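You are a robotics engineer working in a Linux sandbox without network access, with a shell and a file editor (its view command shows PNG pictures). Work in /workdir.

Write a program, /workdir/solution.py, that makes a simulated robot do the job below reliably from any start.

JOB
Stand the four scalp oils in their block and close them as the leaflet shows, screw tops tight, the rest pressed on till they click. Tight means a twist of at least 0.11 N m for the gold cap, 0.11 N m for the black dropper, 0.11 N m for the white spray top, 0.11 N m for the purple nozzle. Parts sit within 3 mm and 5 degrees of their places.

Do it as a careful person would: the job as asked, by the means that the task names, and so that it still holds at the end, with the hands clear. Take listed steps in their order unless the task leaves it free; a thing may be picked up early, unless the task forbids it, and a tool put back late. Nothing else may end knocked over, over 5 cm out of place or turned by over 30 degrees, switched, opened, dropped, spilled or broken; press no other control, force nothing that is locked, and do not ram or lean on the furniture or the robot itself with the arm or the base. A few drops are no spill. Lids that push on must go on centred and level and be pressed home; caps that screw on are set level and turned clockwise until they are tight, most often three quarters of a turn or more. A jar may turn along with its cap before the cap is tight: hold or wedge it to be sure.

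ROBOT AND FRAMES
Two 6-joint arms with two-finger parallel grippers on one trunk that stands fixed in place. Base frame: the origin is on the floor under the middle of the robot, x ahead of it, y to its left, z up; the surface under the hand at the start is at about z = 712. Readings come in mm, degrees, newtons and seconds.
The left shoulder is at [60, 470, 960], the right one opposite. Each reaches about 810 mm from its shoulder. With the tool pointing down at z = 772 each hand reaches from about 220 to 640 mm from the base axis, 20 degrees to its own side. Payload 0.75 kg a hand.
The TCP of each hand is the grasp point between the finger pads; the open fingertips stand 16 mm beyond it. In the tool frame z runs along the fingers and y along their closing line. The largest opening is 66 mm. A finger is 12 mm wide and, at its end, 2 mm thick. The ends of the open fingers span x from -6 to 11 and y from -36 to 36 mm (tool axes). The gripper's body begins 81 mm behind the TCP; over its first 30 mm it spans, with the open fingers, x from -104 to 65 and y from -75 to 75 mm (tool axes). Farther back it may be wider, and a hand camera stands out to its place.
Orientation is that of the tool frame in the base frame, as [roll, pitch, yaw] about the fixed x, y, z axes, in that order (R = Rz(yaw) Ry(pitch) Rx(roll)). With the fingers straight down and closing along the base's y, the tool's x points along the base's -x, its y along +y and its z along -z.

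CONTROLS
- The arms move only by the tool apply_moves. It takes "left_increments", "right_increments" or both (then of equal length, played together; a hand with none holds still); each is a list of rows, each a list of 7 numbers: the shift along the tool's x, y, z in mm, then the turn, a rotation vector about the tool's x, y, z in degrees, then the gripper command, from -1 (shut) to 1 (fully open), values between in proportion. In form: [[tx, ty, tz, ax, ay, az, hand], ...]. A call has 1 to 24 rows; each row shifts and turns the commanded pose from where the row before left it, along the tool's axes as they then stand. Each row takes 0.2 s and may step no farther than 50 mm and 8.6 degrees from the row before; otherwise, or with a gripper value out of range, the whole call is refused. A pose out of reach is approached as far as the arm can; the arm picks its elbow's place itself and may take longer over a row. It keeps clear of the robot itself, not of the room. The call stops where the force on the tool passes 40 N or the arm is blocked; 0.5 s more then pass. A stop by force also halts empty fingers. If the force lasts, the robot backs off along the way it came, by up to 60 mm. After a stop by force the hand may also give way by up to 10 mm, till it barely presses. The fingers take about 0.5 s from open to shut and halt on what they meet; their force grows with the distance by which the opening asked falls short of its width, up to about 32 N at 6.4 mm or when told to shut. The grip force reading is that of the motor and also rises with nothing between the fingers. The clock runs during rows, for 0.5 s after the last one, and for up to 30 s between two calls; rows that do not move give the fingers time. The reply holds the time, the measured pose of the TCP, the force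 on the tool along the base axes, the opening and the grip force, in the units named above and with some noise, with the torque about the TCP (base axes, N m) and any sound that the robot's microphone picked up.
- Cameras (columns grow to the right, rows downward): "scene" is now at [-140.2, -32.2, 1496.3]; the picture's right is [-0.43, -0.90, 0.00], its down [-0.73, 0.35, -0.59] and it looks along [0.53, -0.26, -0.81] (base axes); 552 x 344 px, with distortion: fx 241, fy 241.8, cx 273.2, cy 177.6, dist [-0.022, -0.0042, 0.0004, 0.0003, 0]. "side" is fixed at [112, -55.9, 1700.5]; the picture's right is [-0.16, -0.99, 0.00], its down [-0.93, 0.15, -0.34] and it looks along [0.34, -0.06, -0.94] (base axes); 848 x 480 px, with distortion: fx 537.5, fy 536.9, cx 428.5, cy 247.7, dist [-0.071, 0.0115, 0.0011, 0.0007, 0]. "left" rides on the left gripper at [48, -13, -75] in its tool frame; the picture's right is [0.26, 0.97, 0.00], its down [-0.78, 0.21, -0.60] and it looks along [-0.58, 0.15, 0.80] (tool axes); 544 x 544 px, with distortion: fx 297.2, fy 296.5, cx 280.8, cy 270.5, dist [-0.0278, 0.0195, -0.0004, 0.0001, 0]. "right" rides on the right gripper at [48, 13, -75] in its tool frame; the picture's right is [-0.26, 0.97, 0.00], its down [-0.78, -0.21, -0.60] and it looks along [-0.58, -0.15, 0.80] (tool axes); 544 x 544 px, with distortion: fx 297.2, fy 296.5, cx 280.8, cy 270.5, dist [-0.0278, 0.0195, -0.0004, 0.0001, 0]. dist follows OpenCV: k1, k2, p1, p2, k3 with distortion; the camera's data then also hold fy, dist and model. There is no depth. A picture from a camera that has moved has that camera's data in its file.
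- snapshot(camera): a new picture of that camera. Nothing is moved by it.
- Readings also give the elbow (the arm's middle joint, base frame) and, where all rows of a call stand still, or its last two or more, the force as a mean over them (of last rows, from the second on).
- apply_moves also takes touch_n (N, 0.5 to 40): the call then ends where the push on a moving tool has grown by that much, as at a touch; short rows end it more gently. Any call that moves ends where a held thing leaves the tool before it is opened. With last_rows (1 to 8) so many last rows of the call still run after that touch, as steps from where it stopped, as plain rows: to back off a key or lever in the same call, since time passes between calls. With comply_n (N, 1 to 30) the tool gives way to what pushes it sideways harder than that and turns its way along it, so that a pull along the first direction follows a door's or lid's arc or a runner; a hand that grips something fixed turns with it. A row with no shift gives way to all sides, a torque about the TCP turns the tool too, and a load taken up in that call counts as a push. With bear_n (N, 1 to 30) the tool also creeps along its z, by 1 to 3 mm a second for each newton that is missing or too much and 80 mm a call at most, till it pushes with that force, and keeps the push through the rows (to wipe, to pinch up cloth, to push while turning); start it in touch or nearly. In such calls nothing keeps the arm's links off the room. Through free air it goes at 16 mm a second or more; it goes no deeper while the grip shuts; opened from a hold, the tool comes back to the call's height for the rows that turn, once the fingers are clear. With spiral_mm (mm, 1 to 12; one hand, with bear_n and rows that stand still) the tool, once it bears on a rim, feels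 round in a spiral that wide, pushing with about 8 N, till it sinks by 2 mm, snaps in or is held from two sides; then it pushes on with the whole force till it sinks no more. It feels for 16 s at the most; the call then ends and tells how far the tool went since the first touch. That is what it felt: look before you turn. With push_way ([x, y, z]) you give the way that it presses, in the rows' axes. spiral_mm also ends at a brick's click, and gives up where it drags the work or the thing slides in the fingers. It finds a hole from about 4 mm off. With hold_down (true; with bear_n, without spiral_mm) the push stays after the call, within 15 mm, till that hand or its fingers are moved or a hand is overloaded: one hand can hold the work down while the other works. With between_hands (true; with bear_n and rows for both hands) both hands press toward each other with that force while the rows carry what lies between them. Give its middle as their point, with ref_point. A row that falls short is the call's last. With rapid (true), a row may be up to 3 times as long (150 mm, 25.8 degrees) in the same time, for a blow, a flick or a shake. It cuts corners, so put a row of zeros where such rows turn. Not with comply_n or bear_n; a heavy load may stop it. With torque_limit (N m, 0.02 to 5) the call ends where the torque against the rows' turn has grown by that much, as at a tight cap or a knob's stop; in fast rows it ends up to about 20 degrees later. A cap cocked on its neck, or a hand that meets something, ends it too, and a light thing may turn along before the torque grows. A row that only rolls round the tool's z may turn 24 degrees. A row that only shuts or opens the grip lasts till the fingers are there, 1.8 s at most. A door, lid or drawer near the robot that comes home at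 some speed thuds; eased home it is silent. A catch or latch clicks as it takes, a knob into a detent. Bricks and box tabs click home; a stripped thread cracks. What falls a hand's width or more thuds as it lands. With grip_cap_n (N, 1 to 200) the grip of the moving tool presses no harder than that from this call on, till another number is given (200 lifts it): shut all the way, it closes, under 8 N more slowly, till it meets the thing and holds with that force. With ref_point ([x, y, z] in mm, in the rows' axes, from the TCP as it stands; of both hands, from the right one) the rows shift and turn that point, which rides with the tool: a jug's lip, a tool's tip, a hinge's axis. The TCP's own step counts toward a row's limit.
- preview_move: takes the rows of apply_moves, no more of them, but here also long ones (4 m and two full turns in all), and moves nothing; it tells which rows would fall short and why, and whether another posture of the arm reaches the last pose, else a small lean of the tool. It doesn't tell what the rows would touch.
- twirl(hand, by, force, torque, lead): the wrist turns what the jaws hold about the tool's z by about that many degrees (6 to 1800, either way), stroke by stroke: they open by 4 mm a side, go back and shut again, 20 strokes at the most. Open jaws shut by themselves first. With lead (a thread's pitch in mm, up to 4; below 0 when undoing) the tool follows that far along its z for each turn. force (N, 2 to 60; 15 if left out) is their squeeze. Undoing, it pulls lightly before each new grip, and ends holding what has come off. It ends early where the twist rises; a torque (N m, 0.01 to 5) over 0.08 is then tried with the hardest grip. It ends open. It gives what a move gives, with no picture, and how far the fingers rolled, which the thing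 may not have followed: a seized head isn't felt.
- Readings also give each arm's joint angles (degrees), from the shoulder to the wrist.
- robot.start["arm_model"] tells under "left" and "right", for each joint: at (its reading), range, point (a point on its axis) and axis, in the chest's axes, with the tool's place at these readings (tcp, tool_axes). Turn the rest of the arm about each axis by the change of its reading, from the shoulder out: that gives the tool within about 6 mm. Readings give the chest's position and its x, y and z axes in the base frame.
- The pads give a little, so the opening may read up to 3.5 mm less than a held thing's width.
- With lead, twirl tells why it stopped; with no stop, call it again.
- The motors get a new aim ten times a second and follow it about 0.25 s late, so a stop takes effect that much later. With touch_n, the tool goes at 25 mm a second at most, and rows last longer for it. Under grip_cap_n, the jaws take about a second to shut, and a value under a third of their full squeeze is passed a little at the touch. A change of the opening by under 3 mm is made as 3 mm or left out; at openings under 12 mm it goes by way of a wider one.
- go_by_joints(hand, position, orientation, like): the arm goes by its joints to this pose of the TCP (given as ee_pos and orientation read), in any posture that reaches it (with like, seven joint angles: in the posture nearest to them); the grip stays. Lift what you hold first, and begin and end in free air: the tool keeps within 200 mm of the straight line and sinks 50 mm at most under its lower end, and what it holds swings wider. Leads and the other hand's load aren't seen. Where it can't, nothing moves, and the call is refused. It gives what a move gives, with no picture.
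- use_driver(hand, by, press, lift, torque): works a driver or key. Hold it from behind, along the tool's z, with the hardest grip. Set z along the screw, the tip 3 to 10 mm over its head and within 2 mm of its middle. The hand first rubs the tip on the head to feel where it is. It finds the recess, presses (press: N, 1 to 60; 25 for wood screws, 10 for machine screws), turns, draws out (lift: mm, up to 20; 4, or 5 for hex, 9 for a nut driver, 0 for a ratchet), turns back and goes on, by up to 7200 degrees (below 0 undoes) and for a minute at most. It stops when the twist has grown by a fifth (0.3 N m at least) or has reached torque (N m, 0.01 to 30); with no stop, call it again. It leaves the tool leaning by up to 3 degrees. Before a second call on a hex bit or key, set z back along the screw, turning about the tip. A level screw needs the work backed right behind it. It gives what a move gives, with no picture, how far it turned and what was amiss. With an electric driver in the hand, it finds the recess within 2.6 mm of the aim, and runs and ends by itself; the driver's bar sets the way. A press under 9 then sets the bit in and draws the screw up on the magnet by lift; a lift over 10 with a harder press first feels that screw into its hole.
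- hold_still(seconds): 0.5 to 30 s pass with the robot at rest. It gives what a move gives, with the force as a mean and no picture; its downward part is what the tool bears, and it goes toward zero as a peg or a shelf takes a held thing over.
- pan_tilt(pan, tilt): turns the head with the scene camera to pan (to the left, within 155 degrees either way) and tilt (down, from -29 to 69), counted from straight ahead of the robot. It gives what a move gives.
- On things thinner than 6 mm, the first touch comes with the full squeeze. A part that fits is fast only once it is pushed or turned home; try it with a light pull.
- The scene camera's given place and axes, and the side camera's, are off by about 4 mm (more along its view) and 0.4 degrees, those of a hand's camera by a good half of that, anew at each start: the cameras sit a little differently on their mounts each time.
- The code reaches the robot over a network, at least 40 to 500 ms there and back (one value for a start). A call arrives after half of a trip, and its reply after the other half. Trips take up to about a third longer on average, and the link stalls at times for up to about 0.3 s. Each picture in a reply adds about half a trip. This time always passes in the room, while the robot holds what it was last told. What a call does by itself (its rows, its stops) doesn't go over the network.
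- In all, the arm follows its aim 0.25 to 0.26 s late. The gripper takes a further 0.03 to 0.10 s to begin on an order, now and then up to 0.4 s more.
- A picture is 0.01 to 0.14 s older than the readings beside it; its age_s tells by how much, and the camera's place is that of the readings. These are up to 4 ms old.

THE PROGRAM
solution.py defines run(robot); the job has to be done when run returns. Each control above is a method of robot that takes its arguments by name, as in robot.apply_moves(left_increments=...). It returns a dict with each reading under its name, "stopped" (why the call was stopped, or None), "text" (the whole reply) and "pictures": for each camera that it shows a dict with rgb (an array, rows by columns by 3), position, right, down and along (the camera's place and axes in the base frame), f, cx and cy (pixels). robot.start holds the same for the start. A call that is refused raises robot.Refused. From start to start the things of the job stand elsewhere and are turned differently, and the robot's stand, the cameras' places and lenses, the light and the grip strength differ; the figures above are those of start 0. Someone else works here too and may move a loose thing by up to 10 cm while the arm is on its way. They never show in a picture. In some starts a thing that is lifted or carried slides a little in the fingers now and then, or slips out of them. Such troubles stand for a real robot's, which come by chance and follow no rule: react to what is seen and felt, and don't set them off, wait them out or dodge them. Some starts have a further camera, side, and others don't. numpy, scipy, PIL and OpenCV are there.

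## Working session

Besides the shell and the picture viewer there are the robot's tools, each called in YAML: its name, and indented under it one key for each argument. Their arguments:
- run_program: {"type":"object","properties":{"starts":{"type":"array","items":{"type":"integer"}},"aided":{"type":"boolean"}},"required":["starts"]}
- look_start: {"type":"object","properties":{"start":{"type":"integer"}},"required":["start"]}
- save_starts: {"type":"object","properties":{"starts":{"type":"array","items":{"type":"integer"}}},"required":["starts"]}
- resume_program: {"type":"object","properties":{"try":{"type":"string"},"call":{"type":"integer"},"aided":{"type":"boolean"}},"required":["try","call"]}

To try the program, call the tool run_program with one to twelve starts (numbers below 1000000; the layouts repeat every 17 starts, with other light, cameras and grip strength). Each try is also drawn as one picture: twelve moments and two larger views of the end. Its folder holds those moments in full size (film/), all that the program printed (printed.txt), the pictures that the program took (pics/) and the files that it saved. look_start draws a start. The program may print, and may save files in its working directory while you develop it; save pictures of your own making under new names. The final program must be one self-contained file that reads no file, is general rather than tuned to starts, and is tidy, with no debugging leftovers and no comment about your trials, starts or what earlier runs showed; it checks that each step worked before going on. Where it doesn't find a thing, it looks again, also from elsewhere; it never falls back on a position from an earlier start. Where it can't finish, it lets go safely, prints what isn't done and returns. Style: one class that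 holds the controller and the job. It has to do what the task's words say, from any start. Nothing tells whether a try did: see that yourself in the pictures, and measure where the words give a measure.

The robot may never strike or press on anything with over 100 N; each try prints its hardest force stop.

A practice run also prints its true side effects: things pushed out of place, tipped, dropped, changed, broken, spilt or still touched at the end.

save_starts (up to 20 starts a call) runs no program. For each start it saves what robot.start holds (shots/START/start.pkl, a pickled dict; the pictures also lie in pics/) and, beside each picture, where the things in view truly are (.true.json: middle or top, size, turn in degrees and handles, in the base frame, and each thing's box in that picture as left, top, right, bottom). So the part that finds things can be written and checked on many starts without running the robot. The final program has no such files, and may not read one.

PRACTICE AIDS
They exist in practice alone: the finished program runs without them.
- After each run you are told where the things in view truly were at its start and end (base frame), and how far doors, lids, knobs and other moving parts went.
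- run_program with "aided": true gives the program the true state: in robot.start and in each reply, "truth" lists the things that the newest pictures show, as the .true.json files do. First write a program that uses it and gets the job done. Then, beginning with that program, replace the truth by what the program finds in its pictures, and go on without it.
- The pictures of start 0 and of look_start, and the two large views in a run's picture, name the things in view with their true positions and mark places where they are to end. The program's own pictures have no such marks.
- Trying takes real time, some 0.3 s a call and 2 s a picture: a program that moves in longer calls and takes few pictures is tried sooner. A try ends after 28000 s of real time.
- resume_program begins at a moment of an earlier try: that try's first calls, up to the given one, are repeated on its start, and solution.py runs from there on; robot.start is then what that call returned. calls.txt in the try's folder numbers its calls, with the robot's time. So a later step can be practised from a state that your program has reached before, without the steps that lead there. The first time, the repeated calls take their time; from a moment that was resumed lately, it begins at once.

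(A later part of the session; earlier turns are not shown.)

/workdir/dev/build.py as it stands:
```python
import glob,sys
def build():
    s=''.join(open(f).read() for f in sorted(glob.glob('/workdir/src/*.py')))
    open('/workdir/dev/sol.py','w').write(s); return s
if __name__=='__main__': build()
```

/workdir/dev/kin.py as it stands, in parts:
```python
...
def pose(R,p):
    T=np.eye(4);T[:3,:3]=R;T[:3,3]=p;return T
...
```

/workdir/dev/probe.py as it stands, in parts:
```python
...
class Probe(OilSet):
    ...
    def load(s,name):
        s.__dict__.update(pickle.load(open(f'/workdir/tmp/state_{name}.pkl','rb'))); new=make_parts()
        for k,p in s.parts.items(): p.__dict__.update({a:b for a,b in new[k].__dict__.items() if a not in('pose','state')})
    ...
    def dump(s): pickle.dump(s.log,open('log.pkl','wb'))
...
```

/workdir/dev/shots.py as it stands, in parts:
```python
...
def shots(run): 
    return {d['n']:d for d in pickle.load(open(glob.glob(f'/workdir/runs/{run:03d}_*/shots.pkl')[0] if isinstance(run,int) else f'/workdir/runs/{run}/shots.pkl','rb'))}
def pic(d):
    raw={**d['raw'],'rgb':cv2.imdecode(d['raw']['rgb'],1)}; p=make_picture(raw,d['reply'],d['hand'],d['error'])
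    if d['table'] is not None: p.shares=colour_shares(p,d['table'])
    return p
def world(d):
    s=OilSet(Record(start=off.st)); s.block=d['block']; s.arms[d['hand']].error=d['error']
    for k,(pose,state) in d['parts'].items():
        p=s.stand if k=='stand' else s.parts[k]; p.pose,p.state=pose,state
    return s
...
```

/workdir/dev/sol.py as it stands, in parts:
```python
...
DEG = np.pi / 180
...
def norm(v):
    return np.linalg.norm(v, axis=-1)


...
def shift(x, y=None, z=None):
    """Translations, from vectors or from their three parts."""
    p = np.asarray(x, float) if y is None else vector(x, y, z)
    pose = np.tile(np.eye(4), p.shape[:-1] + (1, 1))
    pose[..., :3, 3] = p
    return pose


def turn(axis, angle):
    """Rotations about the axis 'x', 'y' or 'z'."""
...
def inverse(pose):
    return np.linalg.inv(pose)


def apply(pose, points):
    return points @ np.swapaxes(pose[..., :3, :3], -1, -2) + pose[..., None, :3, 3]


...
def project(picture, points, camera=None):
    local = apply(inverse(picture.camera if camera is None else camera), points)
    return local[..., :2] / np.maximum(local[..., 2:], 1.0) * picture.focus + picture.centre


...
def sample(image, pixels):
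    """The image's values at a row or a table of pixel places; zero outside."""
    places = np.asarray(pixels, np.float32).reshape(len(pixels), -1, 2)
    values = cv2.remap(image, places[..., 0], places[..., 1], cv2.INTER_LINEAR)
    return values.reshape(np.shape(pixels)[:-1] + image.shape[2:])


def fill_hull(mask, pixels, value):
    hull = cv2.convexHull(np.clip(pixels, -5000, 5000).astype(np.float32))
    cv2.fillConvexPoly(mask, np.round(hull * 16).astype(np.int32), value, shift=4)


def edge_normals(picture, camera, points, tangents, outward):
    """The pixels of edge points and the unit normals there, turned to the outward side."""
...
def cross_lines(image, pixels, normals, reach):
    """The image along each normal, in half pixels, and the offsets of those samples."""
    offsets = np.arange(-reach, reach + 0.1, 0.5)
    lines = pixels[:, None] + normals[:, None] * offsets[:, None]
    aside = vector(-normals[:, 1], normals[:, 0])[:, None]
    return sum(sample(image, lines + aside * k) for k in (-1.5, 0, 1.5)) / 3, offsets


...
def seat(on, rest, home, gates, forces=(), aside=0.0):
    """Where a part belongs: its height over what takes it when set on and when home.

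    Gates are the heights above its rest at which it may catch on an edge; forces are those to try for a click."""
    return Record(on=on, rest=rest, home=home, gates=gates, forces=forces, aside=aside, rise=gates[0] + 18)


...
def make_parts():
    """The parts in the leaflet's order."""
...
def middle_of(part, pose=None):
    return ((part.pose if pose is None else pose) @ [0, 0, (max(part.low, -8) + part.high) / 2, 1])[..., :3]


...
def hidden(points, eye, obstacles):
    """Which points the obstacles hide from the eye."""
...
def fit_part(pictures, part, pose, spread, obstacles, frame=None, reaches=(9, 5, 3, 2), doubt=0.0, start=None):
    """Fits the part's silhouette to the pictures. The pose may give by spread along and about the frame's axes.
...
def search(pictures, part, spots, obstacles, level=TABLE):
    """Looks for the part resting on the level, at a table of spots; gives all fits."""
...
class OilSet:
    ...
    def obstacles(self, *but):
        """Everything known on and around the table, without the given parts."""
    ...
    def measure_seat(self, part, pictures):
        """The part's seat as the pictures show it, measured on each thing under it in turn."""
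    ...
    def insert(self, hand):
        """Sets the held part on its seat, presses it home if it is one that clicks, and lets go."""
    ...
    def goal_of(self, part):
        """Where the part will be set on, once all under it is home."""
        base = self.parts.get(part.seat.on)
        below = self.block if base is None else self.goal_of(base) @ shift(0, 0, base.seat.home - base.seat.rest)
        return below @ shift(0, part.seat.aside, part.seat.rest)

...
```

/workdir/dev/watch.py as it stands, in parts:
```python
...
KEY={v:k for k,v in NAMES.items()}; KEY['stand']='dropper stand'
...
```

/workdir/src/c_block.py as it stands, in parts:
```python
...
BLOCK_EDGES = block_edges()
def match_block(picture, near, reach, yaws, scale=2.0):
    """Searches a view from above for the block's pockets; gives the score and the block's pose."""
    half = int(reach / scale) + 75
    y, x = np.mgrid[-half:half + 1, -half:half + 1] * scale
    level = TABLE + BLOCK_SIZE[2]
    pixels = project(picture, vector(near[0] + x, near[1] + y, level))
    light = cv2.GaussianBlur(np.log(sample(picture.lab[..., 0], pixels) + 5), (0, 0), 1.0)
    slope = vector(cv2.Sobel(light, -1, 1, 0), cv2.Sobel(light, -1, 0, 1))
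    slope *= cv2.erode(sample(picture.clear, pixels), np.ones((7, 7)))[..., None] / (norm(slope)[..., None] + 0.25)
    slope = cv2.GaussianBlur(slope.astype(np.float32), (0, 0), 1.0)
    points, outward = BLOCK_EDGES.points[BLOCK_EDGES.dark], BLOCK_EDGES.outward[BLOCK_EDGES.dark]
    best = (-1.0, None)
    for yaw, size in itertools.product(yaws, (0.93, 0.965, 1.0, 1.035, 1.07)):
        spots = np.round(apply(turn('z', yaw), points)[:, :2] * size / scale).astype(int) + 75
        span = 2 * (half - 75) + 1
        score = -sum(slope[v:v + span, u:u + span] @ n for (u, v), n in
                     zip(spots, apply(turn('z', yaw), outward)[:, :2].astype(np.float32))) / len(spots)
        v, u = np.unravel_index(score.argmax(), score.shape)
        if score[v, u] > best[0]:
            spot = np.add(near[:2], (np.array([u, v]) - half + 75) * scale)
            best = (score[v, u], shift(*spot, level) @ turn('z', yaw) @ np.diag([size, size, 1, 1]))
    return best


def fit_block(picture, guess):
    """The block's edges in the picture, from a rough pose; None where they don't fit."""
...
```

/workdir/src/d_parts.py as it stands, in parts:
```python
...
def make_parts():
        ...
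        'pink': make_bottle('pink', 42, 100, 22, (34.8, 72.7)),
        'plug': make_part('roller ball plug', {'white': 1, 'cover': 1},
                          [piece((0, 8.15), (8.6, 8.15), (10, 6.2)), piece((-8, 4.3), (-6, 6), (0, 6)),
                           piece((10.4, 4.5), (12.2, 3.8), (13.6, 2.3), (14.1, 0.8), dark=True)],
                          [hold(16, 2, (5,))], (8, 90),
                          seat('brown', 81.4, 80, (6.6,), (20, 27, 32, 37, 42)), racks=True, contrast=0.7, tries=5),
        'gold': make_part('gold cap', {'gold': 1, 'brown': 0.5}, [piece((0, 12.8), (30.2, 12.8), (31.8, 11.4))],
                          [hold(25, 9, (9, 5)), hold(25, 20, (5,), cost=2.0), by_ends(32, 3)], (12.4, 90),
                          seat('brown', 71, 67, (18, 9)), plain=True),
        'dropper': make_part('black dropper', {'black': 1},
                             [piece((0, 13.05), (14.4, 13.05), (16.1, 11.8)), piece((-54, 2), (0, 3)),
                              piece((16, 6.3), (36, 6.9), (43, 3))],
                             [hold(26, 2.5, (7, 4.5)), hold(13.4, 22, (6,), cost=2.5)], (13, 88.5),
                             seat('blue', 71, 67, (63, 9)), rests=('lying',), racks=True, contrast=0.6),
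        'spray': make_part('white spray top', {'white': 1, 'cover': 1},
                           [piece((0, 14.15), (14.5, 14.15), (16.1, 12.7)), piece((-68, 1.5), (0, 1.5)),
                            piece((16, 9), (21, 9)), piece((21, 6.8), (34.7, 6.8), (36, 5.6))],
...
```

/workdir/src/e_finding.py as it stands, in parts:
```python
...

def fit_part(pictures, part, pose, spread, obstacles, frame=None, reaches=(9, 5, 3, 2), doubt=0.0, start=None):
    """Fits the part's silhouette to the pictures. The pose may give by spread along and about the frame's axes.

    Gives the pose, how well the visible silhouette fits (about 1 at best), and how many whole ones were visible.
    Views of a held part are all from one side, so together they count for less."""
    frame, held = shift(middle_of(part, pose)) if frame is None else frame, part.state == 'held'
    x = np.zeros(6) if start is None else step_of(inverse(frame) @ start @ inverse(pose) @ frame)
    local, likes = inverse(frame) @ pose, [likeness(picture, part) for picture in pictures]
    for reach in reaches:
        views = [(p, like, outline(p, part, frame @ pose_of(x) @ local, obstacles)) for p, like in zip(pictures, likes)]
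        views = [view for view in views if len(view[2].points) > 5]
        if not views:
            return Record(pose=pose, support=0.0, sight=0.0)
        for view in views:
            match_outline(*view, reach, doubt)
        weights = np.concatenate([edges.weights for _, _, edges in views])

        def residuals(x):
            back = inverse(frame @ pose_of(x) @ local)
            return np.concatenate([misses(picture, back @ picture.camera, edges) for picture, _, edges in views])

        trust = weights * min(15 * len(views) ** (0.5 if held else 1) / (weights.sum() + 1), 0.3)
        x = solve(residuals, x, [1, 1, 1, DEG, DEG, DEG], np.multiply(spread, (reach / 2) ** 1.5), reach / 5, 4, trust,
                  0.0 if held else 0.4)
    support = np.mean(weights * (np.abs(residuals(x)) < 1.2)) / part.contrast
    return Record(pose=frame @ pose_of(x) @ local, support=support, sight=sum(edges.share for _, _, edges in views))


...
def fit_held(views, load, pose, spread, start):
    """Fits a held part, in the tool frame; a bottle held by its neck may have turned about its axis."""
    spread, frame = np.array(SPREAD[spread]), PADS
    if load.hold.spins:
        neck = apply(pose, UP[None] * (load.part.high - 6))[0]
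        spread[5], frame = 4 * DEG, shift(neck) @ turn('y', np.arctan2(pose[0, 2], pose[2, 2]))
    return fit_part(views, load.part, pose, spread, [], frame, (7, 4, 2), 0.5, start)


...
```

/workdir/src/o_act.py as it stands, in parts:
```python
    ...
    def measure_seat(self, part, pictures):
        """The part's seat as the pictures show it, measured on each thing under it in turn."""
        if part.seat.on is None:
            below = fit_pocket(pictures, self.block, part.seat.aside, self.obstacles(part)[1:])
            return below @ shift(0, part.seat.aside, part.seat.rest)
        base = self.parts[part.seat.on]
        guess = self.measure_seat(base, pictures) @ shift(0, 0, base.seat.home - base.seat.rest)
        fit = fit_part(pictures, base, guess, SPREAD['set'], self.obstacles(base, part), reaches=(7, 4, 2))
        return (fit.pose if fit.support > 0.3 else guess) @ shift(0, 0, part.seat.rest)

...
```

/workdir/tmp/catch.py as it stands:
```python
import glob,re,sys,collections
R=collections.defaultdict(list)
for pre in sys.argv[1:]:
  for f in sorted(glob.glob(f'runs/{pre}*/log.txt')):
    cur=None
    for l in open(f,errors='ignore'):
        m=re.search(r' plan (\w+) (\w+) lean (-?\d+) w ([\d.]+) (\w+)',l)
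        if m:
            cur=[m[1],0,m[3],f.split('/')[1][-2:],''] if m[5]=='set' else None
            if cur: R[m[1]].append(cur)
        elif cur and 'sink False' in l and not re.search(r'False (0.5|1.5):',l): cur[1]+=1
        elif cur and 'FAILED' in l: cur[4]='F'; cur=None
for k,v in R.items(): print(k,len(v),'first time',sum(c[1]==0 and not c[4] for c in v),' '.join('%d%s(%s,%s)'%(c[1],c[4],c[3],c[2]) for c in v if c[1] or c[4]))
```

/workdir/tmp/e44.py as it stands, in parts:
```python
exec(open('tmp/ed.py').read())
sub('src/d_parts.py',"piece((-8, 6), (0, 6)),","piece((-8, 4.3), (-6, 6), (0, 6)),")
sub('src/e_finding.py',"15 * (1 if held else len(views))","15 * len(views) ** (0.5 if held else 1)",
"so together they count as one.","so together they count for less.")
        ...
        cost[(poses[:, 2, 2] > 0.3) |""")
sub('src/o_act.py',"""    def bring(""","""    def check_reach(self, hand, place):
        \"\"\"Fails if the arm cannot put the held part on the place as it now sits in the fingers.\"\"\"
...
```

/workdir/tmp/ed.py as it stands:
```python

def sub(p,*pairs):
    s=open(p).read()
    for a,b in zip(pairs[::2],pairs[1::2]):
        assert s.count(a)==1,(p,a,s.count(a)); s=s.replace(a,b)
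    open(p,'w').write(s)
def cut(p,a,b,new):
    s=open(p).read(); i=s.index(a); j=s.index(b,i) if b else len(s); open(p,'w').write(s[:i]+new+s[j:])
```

View /workdir/tmp/a.png

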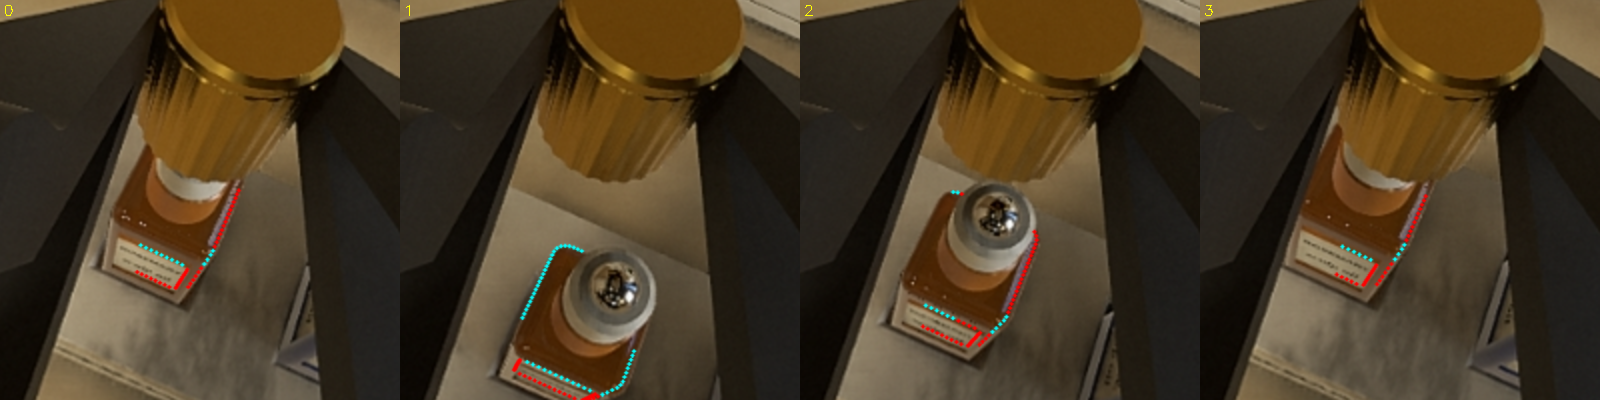

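```bash
cd /workdir && python3 - <<'E'
import glob,re,numpy as np,collections
R=collections.defaultdict(list)
for f in sorted(glob.glob('runs/0[23][138]_*/log.txt')):
    if f.split('/')[1][:3] not in('028','031','033'): continue
    for l in open(f,errors='ignore'):
        m=re.search(r'^(\d+)/\d+ +seat (\w+) \[(.*?)\]',l)
        if m: R[m[2]].append((*map(float,m[3].split()),f.split('/')[1][-2:],m[1]))
for k,v in R.items():
    a=np.array([x[:3] for x in v]); print(k,len(v),'mean',a.mean(0).round(2),'sd',a.std(0).round(2),sorted({(x[3],) for x in v if abs(x[2])>1.6 or np.hypot(x[0],x[1])>1.6}), a[np.abs(a).max(1).argsort()[-3:]].tolist())
E
python3 tmp/catch.py 033; grep -a -h "feel" runs/033*/log.txt | cut -c1-90 | head -40
```

```text
brown 80 mean [ 0.16  0.1  -0.23] sd [0.31 0.32 0.23] [] [[-0.5, -0.2, -0.8], [0.7, 0.8, -0.6], [-0.4, 0.9, -0.5]]
blue 80 mean [ 0.2  -0.11 -0.14] sd [0.22 0.39 0.18] [] [[-0.2, -0.9, -0.0], [0.2, -1.0, -0.0], [0.1, -1.1, -0.1]]
green 81 mean [ 0.11 -0.08 -0.1 ] sd [0.28 0.48 0.19] [] [[0.3, -1.1, -0.1], [-0.1, -1.2, 0.0], [-0.5, -1.2, -0.1]]
pink 88 mean [ 0.01 -0.09 -0.1 ] sd [0.31 0.38 0.19] [] [[-0.4, -0.8, -0.1], [0.1, -1.0, -0.0], [-0.5, -1.1, -0.0]]
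plug 96 mean [ 0.31  0.4  -0.08] sd [0.52 0.52 0.32] [('50',), ('54',), ('59',), ('62',)] [[1.6, -0.4, 0.4], [-0.2, 2.1, -0.2], [-0.3, 2.1, -0.2]]
gold 167 mean [ 0.46  0.22 -0.13] sd [0.79 0.51 1.  ] [('40',), ('44',), ('45',), ('49',), ('52',), ('53',), ('54',), ('55',), ('57',), ('58',), ('59',), ('61',), ('63',), ('64',), ('65',)] [[1.5, 0.7, -5.0], [2.5, 1.2, -7.2], [2.6, 1.3, -8.0]]
dropper 148 mean [0.79 0.05 0.02] sd [0.68 0.46 0.28] [('35',), ('36',), ('37',), ('38',), ('44',), ('46',), ('54',), ('55',), ('56',), ('58',), ('59',), ('60',), ('65',)] [[2.8, -0.0, -0.0], [2.9, 0.1, -0.1], [3.0, 0.3, -0.0]]
spray 137 mean [0.3  0.11 0.09] sd [0.48 0.54 0.27] [('38',), ('54',)] [[1.6, 0.1, 0.3], [-0.5, -1.7, 0.4], [-0.4, -1.7, 0.4]]
cover 75 mean [0.35 0.14 0.29] sd [0.38 0.29 0.36] [] [[1.0, -0.2, -0.1], [0.4, 0.4, 1.1], [1.1, 0.3, 0.5]]
nozzle 136 mean [-0.19  0.19  0.13] sd [0.69 0.5  0.36] [('55',)] [[-1.5, 0.8, 0.4], [-1.6, 0.7, 0.5], [-1.6, 0.7, 0.6]]
tip 103 mean [0.24 0.06 0.45] sd [0.42 0.32 0.47] [] [[0.6, 0.2, 1.4], [0.8, -0.2, 1.5], [0.8, -0.3, 1.5]]
brown 8 first time 7 1(62,15)
blue 8 first time 7 2(62,15)
green 8 first time 6 1(53,15) 1(61,15)
pink 8 first time 6 1(58,15) 1(62,40)
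plug 8 first time 8 
gold 12 first time 1 2(53,60) 3(54,-60) 1(61,50) 2(62,50) 1F(63,-65) 0F(63,-65) 0F(63,-55) 0F(63,50) 0F(63,50) 2(64,55) 1(65,60)
dropper 7 first time 5 1(53,40) 2(65,50)
spray 7 first time 4 2(54,55) 2(58,40) 1(62,15)
cover 7 first time 7 
nozzle 7 first time 6 1(61,-60)
tip 7 first time 5 1(54,70) 1(65,-65)
269/474     feel True 22.2 [ 0.8 -0.2 23.9] [ 0.2  0.1 20.5]
403/639     feel True 5.2 [ 0.1 -0.5  8.4] [-0.2 -0.2  4.9]
499/790     feel False 5.2 [1.8 0.9 9.8] [ 2.7 -1.3 10. ]
423/813     feel True 5.2 [0.5 0.1 8.5] [-0.9 -0.2  6.4]
429/824     feel True 5.2 [ 0.1 -0.1  8.6] [-1.5  0.2  6.5]
619/1158     feel False 4.7 [ 2.1  1.9 10.5] [0.8 1.9 8.2]
630/1174     feel False 4.7 [1.3 0.6 6.6] [1.2 0.4 7.5]
896/1645     feel False 10.9 [ 0.2  0.8 14.7] [-0.6  1.8 13. ]
429/727     feel True 22.2 [-0.7  1.1 23.7] [ 0.   0.8 21.1]
299/568     feel True 22.2 [ 1.1 -0.6 24. ] [ 0.2 -0.6 22.4]
448/774     feel True 5.2 [ 1.7 -1.1  9.1] [-1.   0.2  5.7]
783/1314     feel True 5.2 [ 0.6 -0.1  7.9] [0.7 0.5 6. ]
206/427     feel True 22.2 [ 1.  -0.1 25.3] [-0.3 -0.3 20.6]
248/481     feel True 22.2 [ 0.7 -0.7 26.6] [ 0.6 -0.3 23.6]
346/604     feel False 22.2 [-0.8  0.1 25.7] [ 0.3 -0.  24. ]
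477/775     feel True 5.2 [ 0.4 -2.2  9.1] [-0.4  0.3  3.4]
680/1085     feel True 4.7 [1.1 1.3 8.9] [1.  0.5 4.2]
403/731     feel True 5.2 [-0.3  0.4  8.2] [ 0.3 -0.3  4.9]
511/852     feel True 5.2 [0.9 1.8 6.8] [ 0.4 -0.1  6. ]
506/768     feel True 5.2 [ 0.6 -0.6  8.9] [ 0.3 -0.6  4.6]
853/1273     feel False 10.9 [ 0.6  1.4 14.2] [ 0.3  1.6 12.4]
```

```bash
cd /workdir && cat > tmp/seat_data.py <<'E'
import sys; sys.path.insert(0,'/workdir/dev')
from shots import *
import os; os.makedirs('tmp/seats',exist_ok=True)
for f in sorted(glob.glob('runs/*/shots.pkl')):
    run=f.split('/')[1]
    if run[:3] not in sys.argv[1:]: continue
    S=shots(run); groups=[]; last=None
    for n,d in S.items():
        if d['stage'].startswith('set ') and d['load']:
            if last!=d['stage']: groups.append([])
            groups[-1].append(d)
        last=d['stage']
    for g in groups:
        key=g[0]['load'][0]
        if key in POCKETS or len(g)<5: continue
        tr={}
        for d in S.values():
            if d['n']<=g[4]['n']: tr.update(d['seen'])
        pickle.dump((run,key,g[:5],tr),open(f'tmp/seats/{key}_{run}_{g[0]["n"]}.pkl','wb'))
E
python3 tmp/seat_data.py 028 031 033; ls tmp/seats | cut -d_ -f1 | uniq -c; python3 - <<'E'
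import pickle,glob
run,key,g,tr=pickle.load(open(glob.glob('/workdir/tmp/seats/dropper*')[0],'rb')) if 0 else (0,0,0,0)
E
cat > tmp/seat_eval.py <<'E'
import sys; sys.path.insert(0,'/workdir/dev')
from shots import *
def P(d):
    p=pic(d); s=world(d); part=s.parts[d['load'][0]]
    mask = np.ones(p.clear.shape, np.uint8)
    for solid in part.pieces: fill_hull(mask, project(p, apply(p.tool @ d['load'][1], solid.points)), 0)
    p.clear = p.clear * cv2.erode(mask, np.ones((11, 11))); return p
def cases(key):
    for f in sorted(glob.glob(f'/workdir/tmp/seats/{key}_*')):
        run,key,g,tr=pickle.load(open(f,'rb')); s=world(g[-1]); part=s.parts[key]; b=part
        while b.seat.on: b=s.parts[b.seat.on]
        t=tr[KEY[s_key(s,b)]]; true=np.array(t['centre'])-tr['marble bottle block']['centre']-[0,b.seat.aside,0]; true[2]=0
        if t['tilt']>3 or norm(true)>3: continue
        yield f.split('_',1)[1][:-4],s,part,b,[P(d) for d in g],true,t
def s_key(s,p): return [k for k,q in s.parts.items() if q is p][0]
if __name__=='__main__':
  for key in sys.argv[1:]:
    E=[]
    for name,s,part,b,pics,true,t in cases(key):
        guess=s.measure_seat(b,pics); obs=s.obstacles(b,part)
        f=fit_part(pics,b,guess,SPREAD['set'],obs,reaches=(7,4,2))
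        e=(f.pose-guess)[:3,3]-true; E.append(np.r_[-true,e]); print(name,true.round(1),'tilt',t['tilt'],'err',e.round(1),'%.2f %.1f'%(f.support,f.sight))
    E=np.array(E); print(key,'mean',E.mean(0).round(2),'rms',np.sqrt((E**2).mean(0)).round(2))
E
python3 tmp/seat_eval.py dropper
```

```text
     24 cover
     24 dropper
     29 gold
     27 nozzle
     26 plug
     24 spray
     26 tip
028_start35_505 [1. 0. 0.] tilt 0 err [-0.9  0.4  0.5] 1.54 0.3
028_start36_653 [ 0. -1.  0.] tilt 0 err [-0.1  0.8 -0.3] 1.39 1.3
028_start37_610 [0. 0. 0.] tilt 0 err [-0.1 -0.3  0.1] 1.53 0.9
028_start38_491 [-1.  1.  0.] tilt 0 err [ 1.6 -1.2  0.1] 1.54 0.2
028_start40_521 [0. 0. 0.] tilt 0 err [0.3 0.4 0.1] 1.19 1.6
028_start44_522 [0. 0. 0.] tilt 0 err [ 0.2 -0.   0. ] 1.10 1.9
028_start45_560 [1. 0. 0.] tilt 0 err [-0.7  0.5  0.6] 0.90 3.2
028_start46_487 [1. 0. 0.] tilt 0 err [-0.4  0.2  0.5] 1.53 0.5
031_start49_545 [1. 0. 0.] tilt 0 err [ 0.4  1.3 -0.7] 0.74 3.5
031_start50_592 [ 0. -1.  0.] tilt 0 err [ 0.2  1.6 -0.4] 1.01 2.5
031_start51_594 [0. 0. 0.] tilt 0 err [ 0.1 -0.2 -0.3] 1.33 1.3
031_start52_617 [ 1. -1.  0.] tilt 0 err [-0.4  0.9  0.1] 1.54 0.2
031_start55_515 [0. 0. 0.] tilt 0 err [ 0.9 -0.6  0. ] 1.54 0.2
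031_start56_511 [-1.  1.  0.] tilt 0 err [ 0.4 -0.1  0.1] 1.47 1.0
031_start57_523 [0. 0. 0.] tilt 0 err [-0.   0.4 -0.1] 1.15 1.8
031_start59_584 [0. 0. 0.] tilt 0 err [ 0.1 -0.5  0.2] 1.22 1.6
031_start60_634 [ 0. -1.  0.] tilt 0 err [1.3 0.5 0.1] 1.18 1.5
033_start53_477 [0. 0. 0.] tilt 0 err [0.  0.9 0. ] 1.32 1.6
033_start54_502 [1. 1. 0.] tilt 0 err [-0.4 -0.6  0.1] 1.54 0.8
033_start58_583 [0. 0. 0.] tilt 0 err [0.1 1.  0.2] 1.32 1.6
033_start61_521 [ 0. -1.  0.] tilt 0 err [ 0.4  0.3 -0. ] 1.28 1.4
033_start62_552 [0. 0. 0.] tilt 0 err [0.  0.7 0.2] 0.86 3.3
033_start64_588 [ 1. -1.  0.] tilt 0 err [-0.3 -0.6 -0.5] 0.69 3.5
033_start65_479 [ 0. -1.  0.] tilt 0 err [-0.1  0.1  0.1] 1.53 0.7
dropper mean [-0.21  0.17  0.    0.11  0.25  0.03] rms [0.61 0.65 0.   0.57 0.7  0.3 ]
```

```bash
cd /workdir && python3 - <<'E'
import glob,re,numpy as np,collections
R=collections.defaultdict(list)
for f in sorted(glob.glob('runs/0[23][138]_*/log.txt')):
    if f.split('/')[1][:3] not in('028','031','033'): continue
    st='set'
    for l in open(f,errors='ignore'):
        if ' plan ' in l: st='set'
        if 'inserted' in l: st='after'
        m=re.search(r'^(\d+)/\d+ +seat (\w+) \[(.*?)\]',l)
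        if m and m[2] in('plug','gold','dropper','spray','nozzle') and not(f.endswith('63/log.txt') and int(m[1])>406): R[m[2],st].append((*map(float,m[3].split()),f.split('/')[1][-2:],m[1]))
for k,v in sorted(R.items()):
    a=np.array([x[:3] for x in v]); print(k,len(v),'mean',a.mean(0).round(2),'sd',a.std(0).round(2),[x for x in v if abs(x[2])>1.6 or np.hypot(x[0],x[1])>1.9][:12])
E
```

```text
('dropper', 'after') 50 mean [1.   0.31 0.05] sd [0.93 0.37 0.2 ] [(3.0, 0.3, -0.0, '35', '534'), (2.5, 0.2, -0.0, '36', '682'), (2.0, -0.4, -0.0, '37', '641'), (2.0, 0.9, -0.1, '38', '559'), (2.6, -0.2, 0.1, '44', '559'), (2.8, -0.0, -0.0, '46', '519'), (2.5, 0.6, -0.0, '54', '503'), (2.5, 0.1, 0.2, '55', '581'), (2.0, 0.1, 0.0, '56', '551'), (2.3, 0.7, -0.1, '59', '613'), (2.9, 0.1, -0.1, '60', '660'), (2.4, 0.4, -0.0, '54', '529')]
('dropper', 'set') 98 mean [ 0.68 -0.08  0.01] sd [0.48 0.45 0.31] []
('gold', 'after') 50 mean [0.7  0.18 0.1 ] sd [1.06 0.38 0.21] [(2.7, 0.7, 0.1, '40', '468'), (2.4, 0.0, 0.1, '44', '466'), (2.4, 0.7, 0.1, '52', '547'), (2.4, -0.5, 0.1, '55', '448'), (2.4, 0.4, 0.1, '57', '457'), (2.1, 0.8, 0.1, '59', '518'), (2.9, -0.3, 0.2, '53', '413'), (2.4, 0.5, 0.1, '61', '458'), (3.1, 0.6, 0.1, '64', '521'), (2.1, -0.2, 0.1, '65', '411')]
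('gold', 'set') 98 mean [ 0.41  0.28 -0.28] sd [0.66 0.6  1.27] [(2.4, 1.0, 0.1, '49', '435'), (0.2, 1.9, -0.3, '54', '411'), (0.2, 2.0, -0.1, '54', '426'), (2.5, 1.2, -7.2, '58', '495'), (2.6, 1.3, -8.0, '58', '498'), (1.5, 0.7, -5.0, '63', '391'), (1.5, 0.6, -3.8, '63', '397')]
('nozzle', 'after') 48 mean [0.1  0.27 0.06] sd [0.46 0.36 0.18] []
('nozzle', 'set') 88 mean [-0.34  0.15  0.16] sd [0.74 0.56 0.43] []
('plug', 'after') 30 mean [0.31 0.26 0.04] sd [0.5  0.45 0.22] []
('plug', 'set') 66 mean [ 0.31  0.46 -0.13] sd [0.53 0.54 0.35] [(-0.3, 2.1, -0.2, '59', '353'), (-0.2, 2.1, -0.2, '59', '356')]
('spray', 'after') 50 mean [0.29 0.3  0.05] sd [0.4  0.4  0.23] []
('spray', 'set') 87 mean [0.31 0.01 0.12] sd [0.52 0.57 0.28] []
```

```bash
cd /workdir && cat > tmp/e1.py <<'E'
exec(open('tmp/ed.py').read())
sub('src/e_finding.py','''def fit_part(pictures, part, pose, spread, obstacles, frame=None, reaches=(9, 5, 3, 2), doubt=0.0, start=None):''',
'''def fit_part(pictures, part, pose, spread, obstacles, frame=None, reaches=(9, 5, 3, 2), doubt=0.0, start=None, slack=0.4):''',
'''reach / 5, 4, trust,
                  0.0 if held else 0.4)''','''reach / 5, 4, trust, slack)''',
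'''(7, 4, 2), 0.5, start)''','''(7, 4, 2), 0.5, start, slack=0)''')
sub('src/o_act.py','''SPREAD['set'], self.obstacles(base, part), reaches=(7, 4, 2))''','''SPREAD['set'], self.obstacles(base), reaches=(6, 3, 2), slack=0)''')
sub('src/d_parts.py',"seat('brown', 71, 67, (18, 9))","seat('plug', -9, -13, (18, 9))")
E
python3 tmp/e1.py && python3 dev/build.py && cat > tmp/seat_eval2.py <<'E'
import sys; sys.path.insert(0,'/workdir/tmp')
from seat_eval import *
for key in sys.argv[1:]:
    E=[]
    for name,s,part,b,pics,true,t in cases(key):
        guess=s.measure_seat(b,pics); T=s.measure_seat(part,pics)
        d=(T-s.goal_of(part))[:3,3]-(guess-s.goal_of(b))[:3,3]; E.append(np.r_[d,d-true])
    E=np.array(E); print(key,len(E),'mean',E.mean(0).round(2),'rms',np.sqrt((E**2).mean(0)).round(2),'max',np.abs(E).max(0).round(1))
E
python3 tmp/seat_eval2.py plug gold dropper spray cover nozzle tip
```

```text
plug 26 mean [ 0.44  0.52 -0.17  0.44  0.52 -0.17] rms [0.71 0.83 0.34 0.66 0.75 0.34] max [1.8 1.8 0.9 1.7 1.8 0.9]
gold 25 mean [0.08 0.1  0.07 0.16 0.06 0.07] rms [0.56 0.49 0.28 0.52 0.46 0.28] max [1.2 1.  0.6 1.2 1.6 0.6]
dropper 24 mean [0.57 0.26 0.05 0.36 0.43 0.05] rms [0.75 0.71 0.25 0.68 0.81 0.25] max [1.7 1.4 0.5 1.7 1.8 0.5]
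spray 24 mean [ 0.28 -0.04  0.07  0.24  0.21  0.07] rms [0.64 0.84 0.25 0.54 0.89 0.25] max [1.6 1.7 0.6 1.5 2.  0.6]
cover 24 mean [0.5  0.49 0.23 0.46 0.49 0.23] rms [0.74 0.79 0.37 0.72 0.79 0.37] max [1.7 1.4 0.8 1.7 1.4 0.8]
nozzle 27 mean [-0.02  0.64  0.2  -0.17  0.56  0.2 ] rms [0.62 0.98 0.38 0.5  1.   0.38] max [1.4 2.  0.8 1.2 2.  0.8]
tip 26 mean [0.41 0.13 0.31 0.41 0.13 0.31] rms [0.67 0.52 0.53 0.67 0.52 0.53] max [1.8 1.9 1.4 1.8 1.9 1.4]
```

```bash
cd /workdir && for f in runs/02[78]*/log.txt runs/03[13]*/log.txt; do r=$(echo $f | cut -d/ -f2); echo "$r $(grep -a "FAILED" $f | grep -a "not where\|left the fing\|not gripped" | sed "s/ FAILED Failed('the / /; s/') .*//" | head -3 | tr '\n' ';') $(grep -a 'located' $f | awk '{gsub(/[\[\]]/," "); if ($6*$6+$7*$7>100) print "MOVED",$1,$3}' | head -2| tr '\n' ';')"; done | awk 'NF>1' | cut -c1-200
```

```text
027_start34 431/740 blue bottle left the fingers; 
027_start43 568/877 white spray top is not where it was;638/983 white spray top is not where it was;788/1207 clear spray cover is not where it was; 
028_start35 813/1583 red tip cap is not where it was; 
028_start36 281/456 pink bottle left the fingers;354/556 pink bottle left the fingers;808/1183 clear spray cover is not where it was; 
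028_start37 460/659 gold cap is not where it was; 
031_start59 411/655 red tip cap is not where it was; MOVED 160/350 tip;
031_start60 284/531 green bottle left the fingers; 
033_start63 556/1024 gold cap was not gripped;938/1888 gold cap was not gripped;1062/2117 gold cap was not gripped; MOVED 484/869 gold;MOVED 622/1132 gold;
```

```bash
cd /workdir && grep -a "located \(stand\|spray\|dropper\|plug\|cover\)\|FAILED" runs/027_start43/log.txt | cut -c1-150 | head -20; python3 - <<'E'
import sys; sys.path.insert(0,'/workdir/dev')
from shots import *
for run in ('027_start43','028_start35','028_start36','028_start37','031_start59'):
    S=shots(run); last={}
    for n,d in S.items():
        for k,t in d['seen'].items():
            if k in last and k!='brass leg' and not(d['load']) and 15<norm(np.subtract(t['centre'],last[k][1]['centre'])[:2]) and abs(t['centre'][2]-last[k][1]['centre'][2])<2 and (k not in NAMES or d['parts'][NAMES[k]][0] is None or norm(middle_of(make_parts()[NAMES[k]],d['parts'][NAMES[k]][0])[:2]-t['centre'][:2])>15):
                near=[(m,int(norm(np.subtract(S[m]['reply'][S[m]['hand']+'_ee_pos'],last[k][1]['centre'])))) for m in S if m<=n]
                print(run,k,last[k][0],n,last[k][1]['centre'],t['centre'],last[k][1]['yaw'],t['yaw'],d['stage'],'earlier min',min((x for x in near if x[0]<=last[k][0]),key=lambda x:x[1]),[x for x in near if x[0]>last[k][0]][-4:])
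            last[k]=(n,t)
E
```

```text
106/195 located stand standing err [ 0.1 -0.8  0. ] tilt 0/0 
128/258 located plug racked err [-0.2  0.1  0.2] tilt 0/0 
139/289 located dropper racked err [ 0.3 -0.6 -0.1] tilt 0/0 
143/297 located spray racked err [0.5 0.  0.4] tilt 0/0 
149/312 located cover standing err [ 0.5 -0.2  0.9] tilt 0/0 
170/360 FAILED Failed('the left arm was stopped in row 14 (left hand): the held thing left the tool; the commanded pose is now the measured one') ['fe
568/877 FAILED Failed('the white spray top is not where it was') ['mount', 'mount', 'transfer', 'pick', 'pick', 'refit', 'refit']
631/966 located stand standing err [ 0.3 -0.3  0.1] tilt 0/0 
635/975 located spray racked err [ 0.7 -0.4  0.6] tilt 0/0 
638/983 FAILED Failed('the white spray top is not where it was') ['mount', 'mount', 'transfer', 'pick', 'pick', 'refit', 'refit']
701/1071 located stand standing err [ 0.3 -0.4  0. ] tilt 0/0 
705/1080 located spray racked err [ 0.7 -0.5  0.5] tilt 0/0 
788/1207 FAILED Failed('the clear spray cover is not where it was') ['mount', 'mount', 'transfer', 'pick', 'pick', 'refit', 'refit', 'check_place']
849/1286 located cover lying err [-0.3 -0.2 -0.2] tilt 90/90 dyaw 180
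924/1356 FAILED Failed('the clear spray cover would not go on') ['mount', 'mount', 'transfer', 'insert', 'insert', 'pass_gate']
1013/1437 FAILED Failed('the clear spray cover would not go on') ['mount', 'mount', 'transfer', 'insert', 'insert', 'pass_gate']
1106/1518 FAILED Failed('the clear spray cover would not go on') ['mount', 'mount', 'transfer', 'insert', 'insert', 'pass_gate']
1197/1596 FAILED Failed('the clear spray cover would not go on') ['mount', 'mount', 'transfer', 'insert', 'insert', 'pass_gate']
1279/1668 FAILED Failed('the clear spray cover would not go on') ['mount', 'mount', 'transfer', 'insert', 'insert', 'pass_gate']
028_start35 red tip cap 811 813 [322.0, -2.0, 719.0] [408.0, 50.0, 719.0] 30.0 69.0 pick tip earlier min (811, 71) [(813, 32)]
028_start36 pink square bottle 351 359 [330.0, 373.0, 733.0] [523.0, 349.0, 733.0] -121.0 -44.0 survey earlier min (351, 21) [(359, 256)]
031_start59 red tip cap 157 160 [340.0, -31.0, 719.0] [367.0, 13.0, 719.0] 80.0 84.0 locate tip earlier min (157, 65) [(160, 70)]
```

```bash
cd /workdir && cat > tmp/blk.py <<'E'
import sys; sys.path.insert(0,'/workdir/tmp')
from seat_eval import *
def block_support(picture, block, obstacles):
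    pixels, normals = edge_normals(picture, inverse(block) @ picture.camera, BLOCK_EDGES.points, BLOCK_EDGES.tangents, BLOCK_EDGES.outward)
    seen = (sample(picture.clear, pixels) > 0.99) & ~hidden(apply(block, BLOCK_EDGES.points + 2 * UP), picture.camera[:3, 3], obstacles)
    values, offsets = cross_lines(picture.lab, pixels, normals, 9)
    slope = norm((values[:, 2:] - values[:, :-2])*[1,2,2]); near=np.abs(offsets[1:-1])<=2
    good=slope[:,near].max(1)>np.maximum(0.5*slope.max(1),1.5)
    return seen.sum(), good[seen].mean() if seen.any() else 1
R={0:[],1:[],2:[]}; rng=np.random.default_rng(0)
for run in sys.argv[1:]:
    S=shots(run)
    for n,d in S.items():
        if d['block'] is None or not d['stage'].startswith(('set','screw','push','inspect')) or n%2: continue
        p=P(d) if d['load'] else pic(d); s=world(d)
        for moved in (0,1):
            M=shift(rng.uniform(30,100)*CIRCLE[rng.integers(12)]) if moved else np.eye(4)
            if moved:
                s.block=M@s.block
                for q in s.parts.values():
                    if q.state=='set': q.pose=M@q.pose
            obs=s.obstacles()[1:]
            c,g=block_support(p,s.block,obs)
            if c>=25: R[moved].append((round(g,2),c,run[-2:],n,d['stage']))
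for k in (0,1):
    g=np.array([x[0] for x in R[k]]); print(k,len(g),np.percentile(g,[0,1,5,25,50,75,95,99,100]).round(2))
print(sorted(R[0])[:12])
E
python3 tmp/blk.py 033_start53 033_start54 033_start58 033_start61 033_start62 033_start64 031_start50 031_start55 028_start36 028_start44
```

```text
0 418 [0.56 0.6  0.71 0.83 0.9  0.96 1.   1.   1.  ]
1 370 [0.   0.   0.01 0.17 0.31 0.44 0.61 0.75 1.  ]
[(np.float64(0.56), np.int64(25), '55', 1108, 'set tip'), (np.float64(0.58), np.int64(33), '61', 770, 'set nozzle'), (np.float64(0.58), np.int64(79), '61', 394, 'set plug'), (np.float64(0.6), np.int64(70), '61', 728, 'set cover'), (np.float64(0.6), np.int64(73), '44', 688, 'inspect spray'), (np.float64(0.61), np.int64(90), '58', 920, 'inspect nozzle'), (np.float64(0.62), np.int64(72), '64', 468, 'inspect plug'), (np.float64(0.63), np.int64(54), '58', 826, 'inspect cover'), (np.float64(0.63), np.int64(63), '58', 664, 'inspect dropper'), (np.float64(0.66), np.int64(64), '50', 944, 'inspect nozzle'), (np.float64(0.66), np.int64(79), '44', 730, 'inspect cover'), (np.float64(0.68), np.int64(63), '44', 408, 'inspect plug')]
```

```bash
cd /workdir && cat > tmp/e1.py <<'E'
exec(open('tmp/ed.py').read())
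sub('src/c_block.py','''    """Searches a view from above for the block's pockets; gives the score and the block's pose."""''',
'''    """Searches a view from above for the block's rim and its dark pockets; gives the score and the block's pose."""''',
'''    points, outward = BLOCK_EDGES.points[BLOCK_EDGES.dark], BLOCK_EDGES.outward[BLOCK_EDGES.dark]
    best = (-1.0, None)
''','''    best, span = (-1.0, None), 2 * (half - 75) + 1
''','''        spots = np.round(apply(turn('z', yaw), points)[:, :2] * size / scale).astype(int) + 75
        span = 2 * (half - 75) + 1
        score = -sum(slope[v:v + span, u:u + span] @ n for (u, v), n in
                     zip(spots, apply(turn('z', yaw), outward)[:, :2].astype(np.float32))) / len(spots)
''','''        spots = np.round(apply(turn('z', yaw), BLOCK_EDGES.points)[:, :2] * size / scale).astype(int) + 75
        rises = (slope[v:v + span, u:u + span] @ way for (u, v), way in
                 zip(spots, apply(turn('z', yaw), BLOCK_EDGES.outward)[:, :2].astype(np.float32)))
        score = sum(-rise if dark else np.abs(rise) for rise, dark in zip(rises, BLOCK_EDGES.dark)) / len(spots)
''')
E
cp src/c_block.py tmp/c_block_old.py; python3 - <<'E'
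import sys; sys.path.insert(0,'/workdir/dev')
from shots import *
print(len(BLOCK_EDGES.points),BLOCK_EDGES.dark.sum(), 132*1.07/2, np.hypot(132,36)*1.07/2)
E
cat > tmp/blk2.py <<'E'
import sys; sys.path.insert(0,'/workdir/dev')
from shots import *
R=[];Q=[]
for run in sys.argv[1:]:
    S=shots(run); L=list(S.values()); final=L[-1]
    d=L[0]; p=pic(d); t=time.time(); sc,g=match_block(p,(480,50),320,np.arange(0,360,3)*DEG); t=time.time()-t
    print(run,'first %.2f'%sc,fit_block(p,g) is not None,(g-final['block'])[:2,3].round(),'%.1fs'%t,end=' | ')
    m=[]
    for d in L[1:18]:
        p=pic(d); yaw=np.arctan2(d['block'][1,0],d['block'][0,0]); sc,g=match_block(p,d['block'][:3,3],90,yaw+np.arange(-16,17,2)*DEG); m.append((sc,fit_block(p,g) is not None))
    print('min %.2f'%min(x[0] for x in m),sum(x[1] for x in m),end=' | filled ')
    for d in L:
        if d['stage']=='survey' and d['parts']['pink'][1]=='set':
            p=pic(d); px=project(p,apply(d['block'],BLOCK_EDGES.points))
            if sample(p.clear,px).mean()>.85 and d['n']%3==0:
                yaw=np.arctan2(d['block'][1,0],d['block'][0,0]); sc,g=match_block(p,d['block'][:3,3],130,yaw+np.arange(-50,51,2)*DEG); print('%.2f:%.0f'%(sc,norm((g-d['block'])[:2,3])),end=' ')
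    print()
E
RUNS="028_start35 028_start36 028_start37 031_start49 031_start56 031_start59 033_start53"; python3 tmp/blk2.py $RUNS; python3 tmp/e1.py; sed -i 's/half = int(reach \/ scale) + 75/half = int(reach \/ scale) + 75/' src/c_block.py; python3 dev/build.py; python3 tmp/blk2.py $RUNS
```

```text
236 128 70.62 73.19926229136468
028_start35 first 0.79 True [-0.  4.] 4.5s | min 0.65 17 | filled 
028_start36 first 0.80 True [ -2. -13.] 4.3s | min 0.59 17 | filled 0.31:40 
028_start37 first 0.72 True [7. 9.] 6.0s | min 0.47 16 | filled 0.37:26 
031_start49 first 0.73 True [ 19. -13.] 4.4s | min 0.65 17 | filled 0.38:34 
031_start56 first 0.80 True [8. 7.] 4.5s | min 0.59 17 | filled 0.36:24 
031_start59 first 0.78 True [ -9. -14.] 4.3s | min 0.60 17 | filled 0.30:25 0.33:31 0.29:70 
033_start53 first 0.81 True [ -3. -17.] 5.2s | min 0.64 17 | filled 
028_start35 first 0.68 True [-0.  4.] 11.4s | min 0.55 17 | filled 
028_start36 first 0.68 True [ -2. -13.] 11.8s | min 0.48 17 | filled 0.30:42 
028_start37 first 0.60 True [7. 9.] 11.5s | min 0.39 16 | filled 0.30:98 
031_start49 first 0.59 True [ 19. -13.] 11.7s | min 0.51 17 | filled 0.31:50 
031_start56 first 0.63 True [8. 7.] 12.1s | min 0.46 17 | filled 0.33:16 
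031_start59 first 0.65 True [ -7. -14.] 10.9s | min 0.48 17 | filled 0.31:14 0.32:20 0.27:10 
033_start53 first 0.67 True [ -3. -17.] 10.8s | min 0.49 17 | filled 
```

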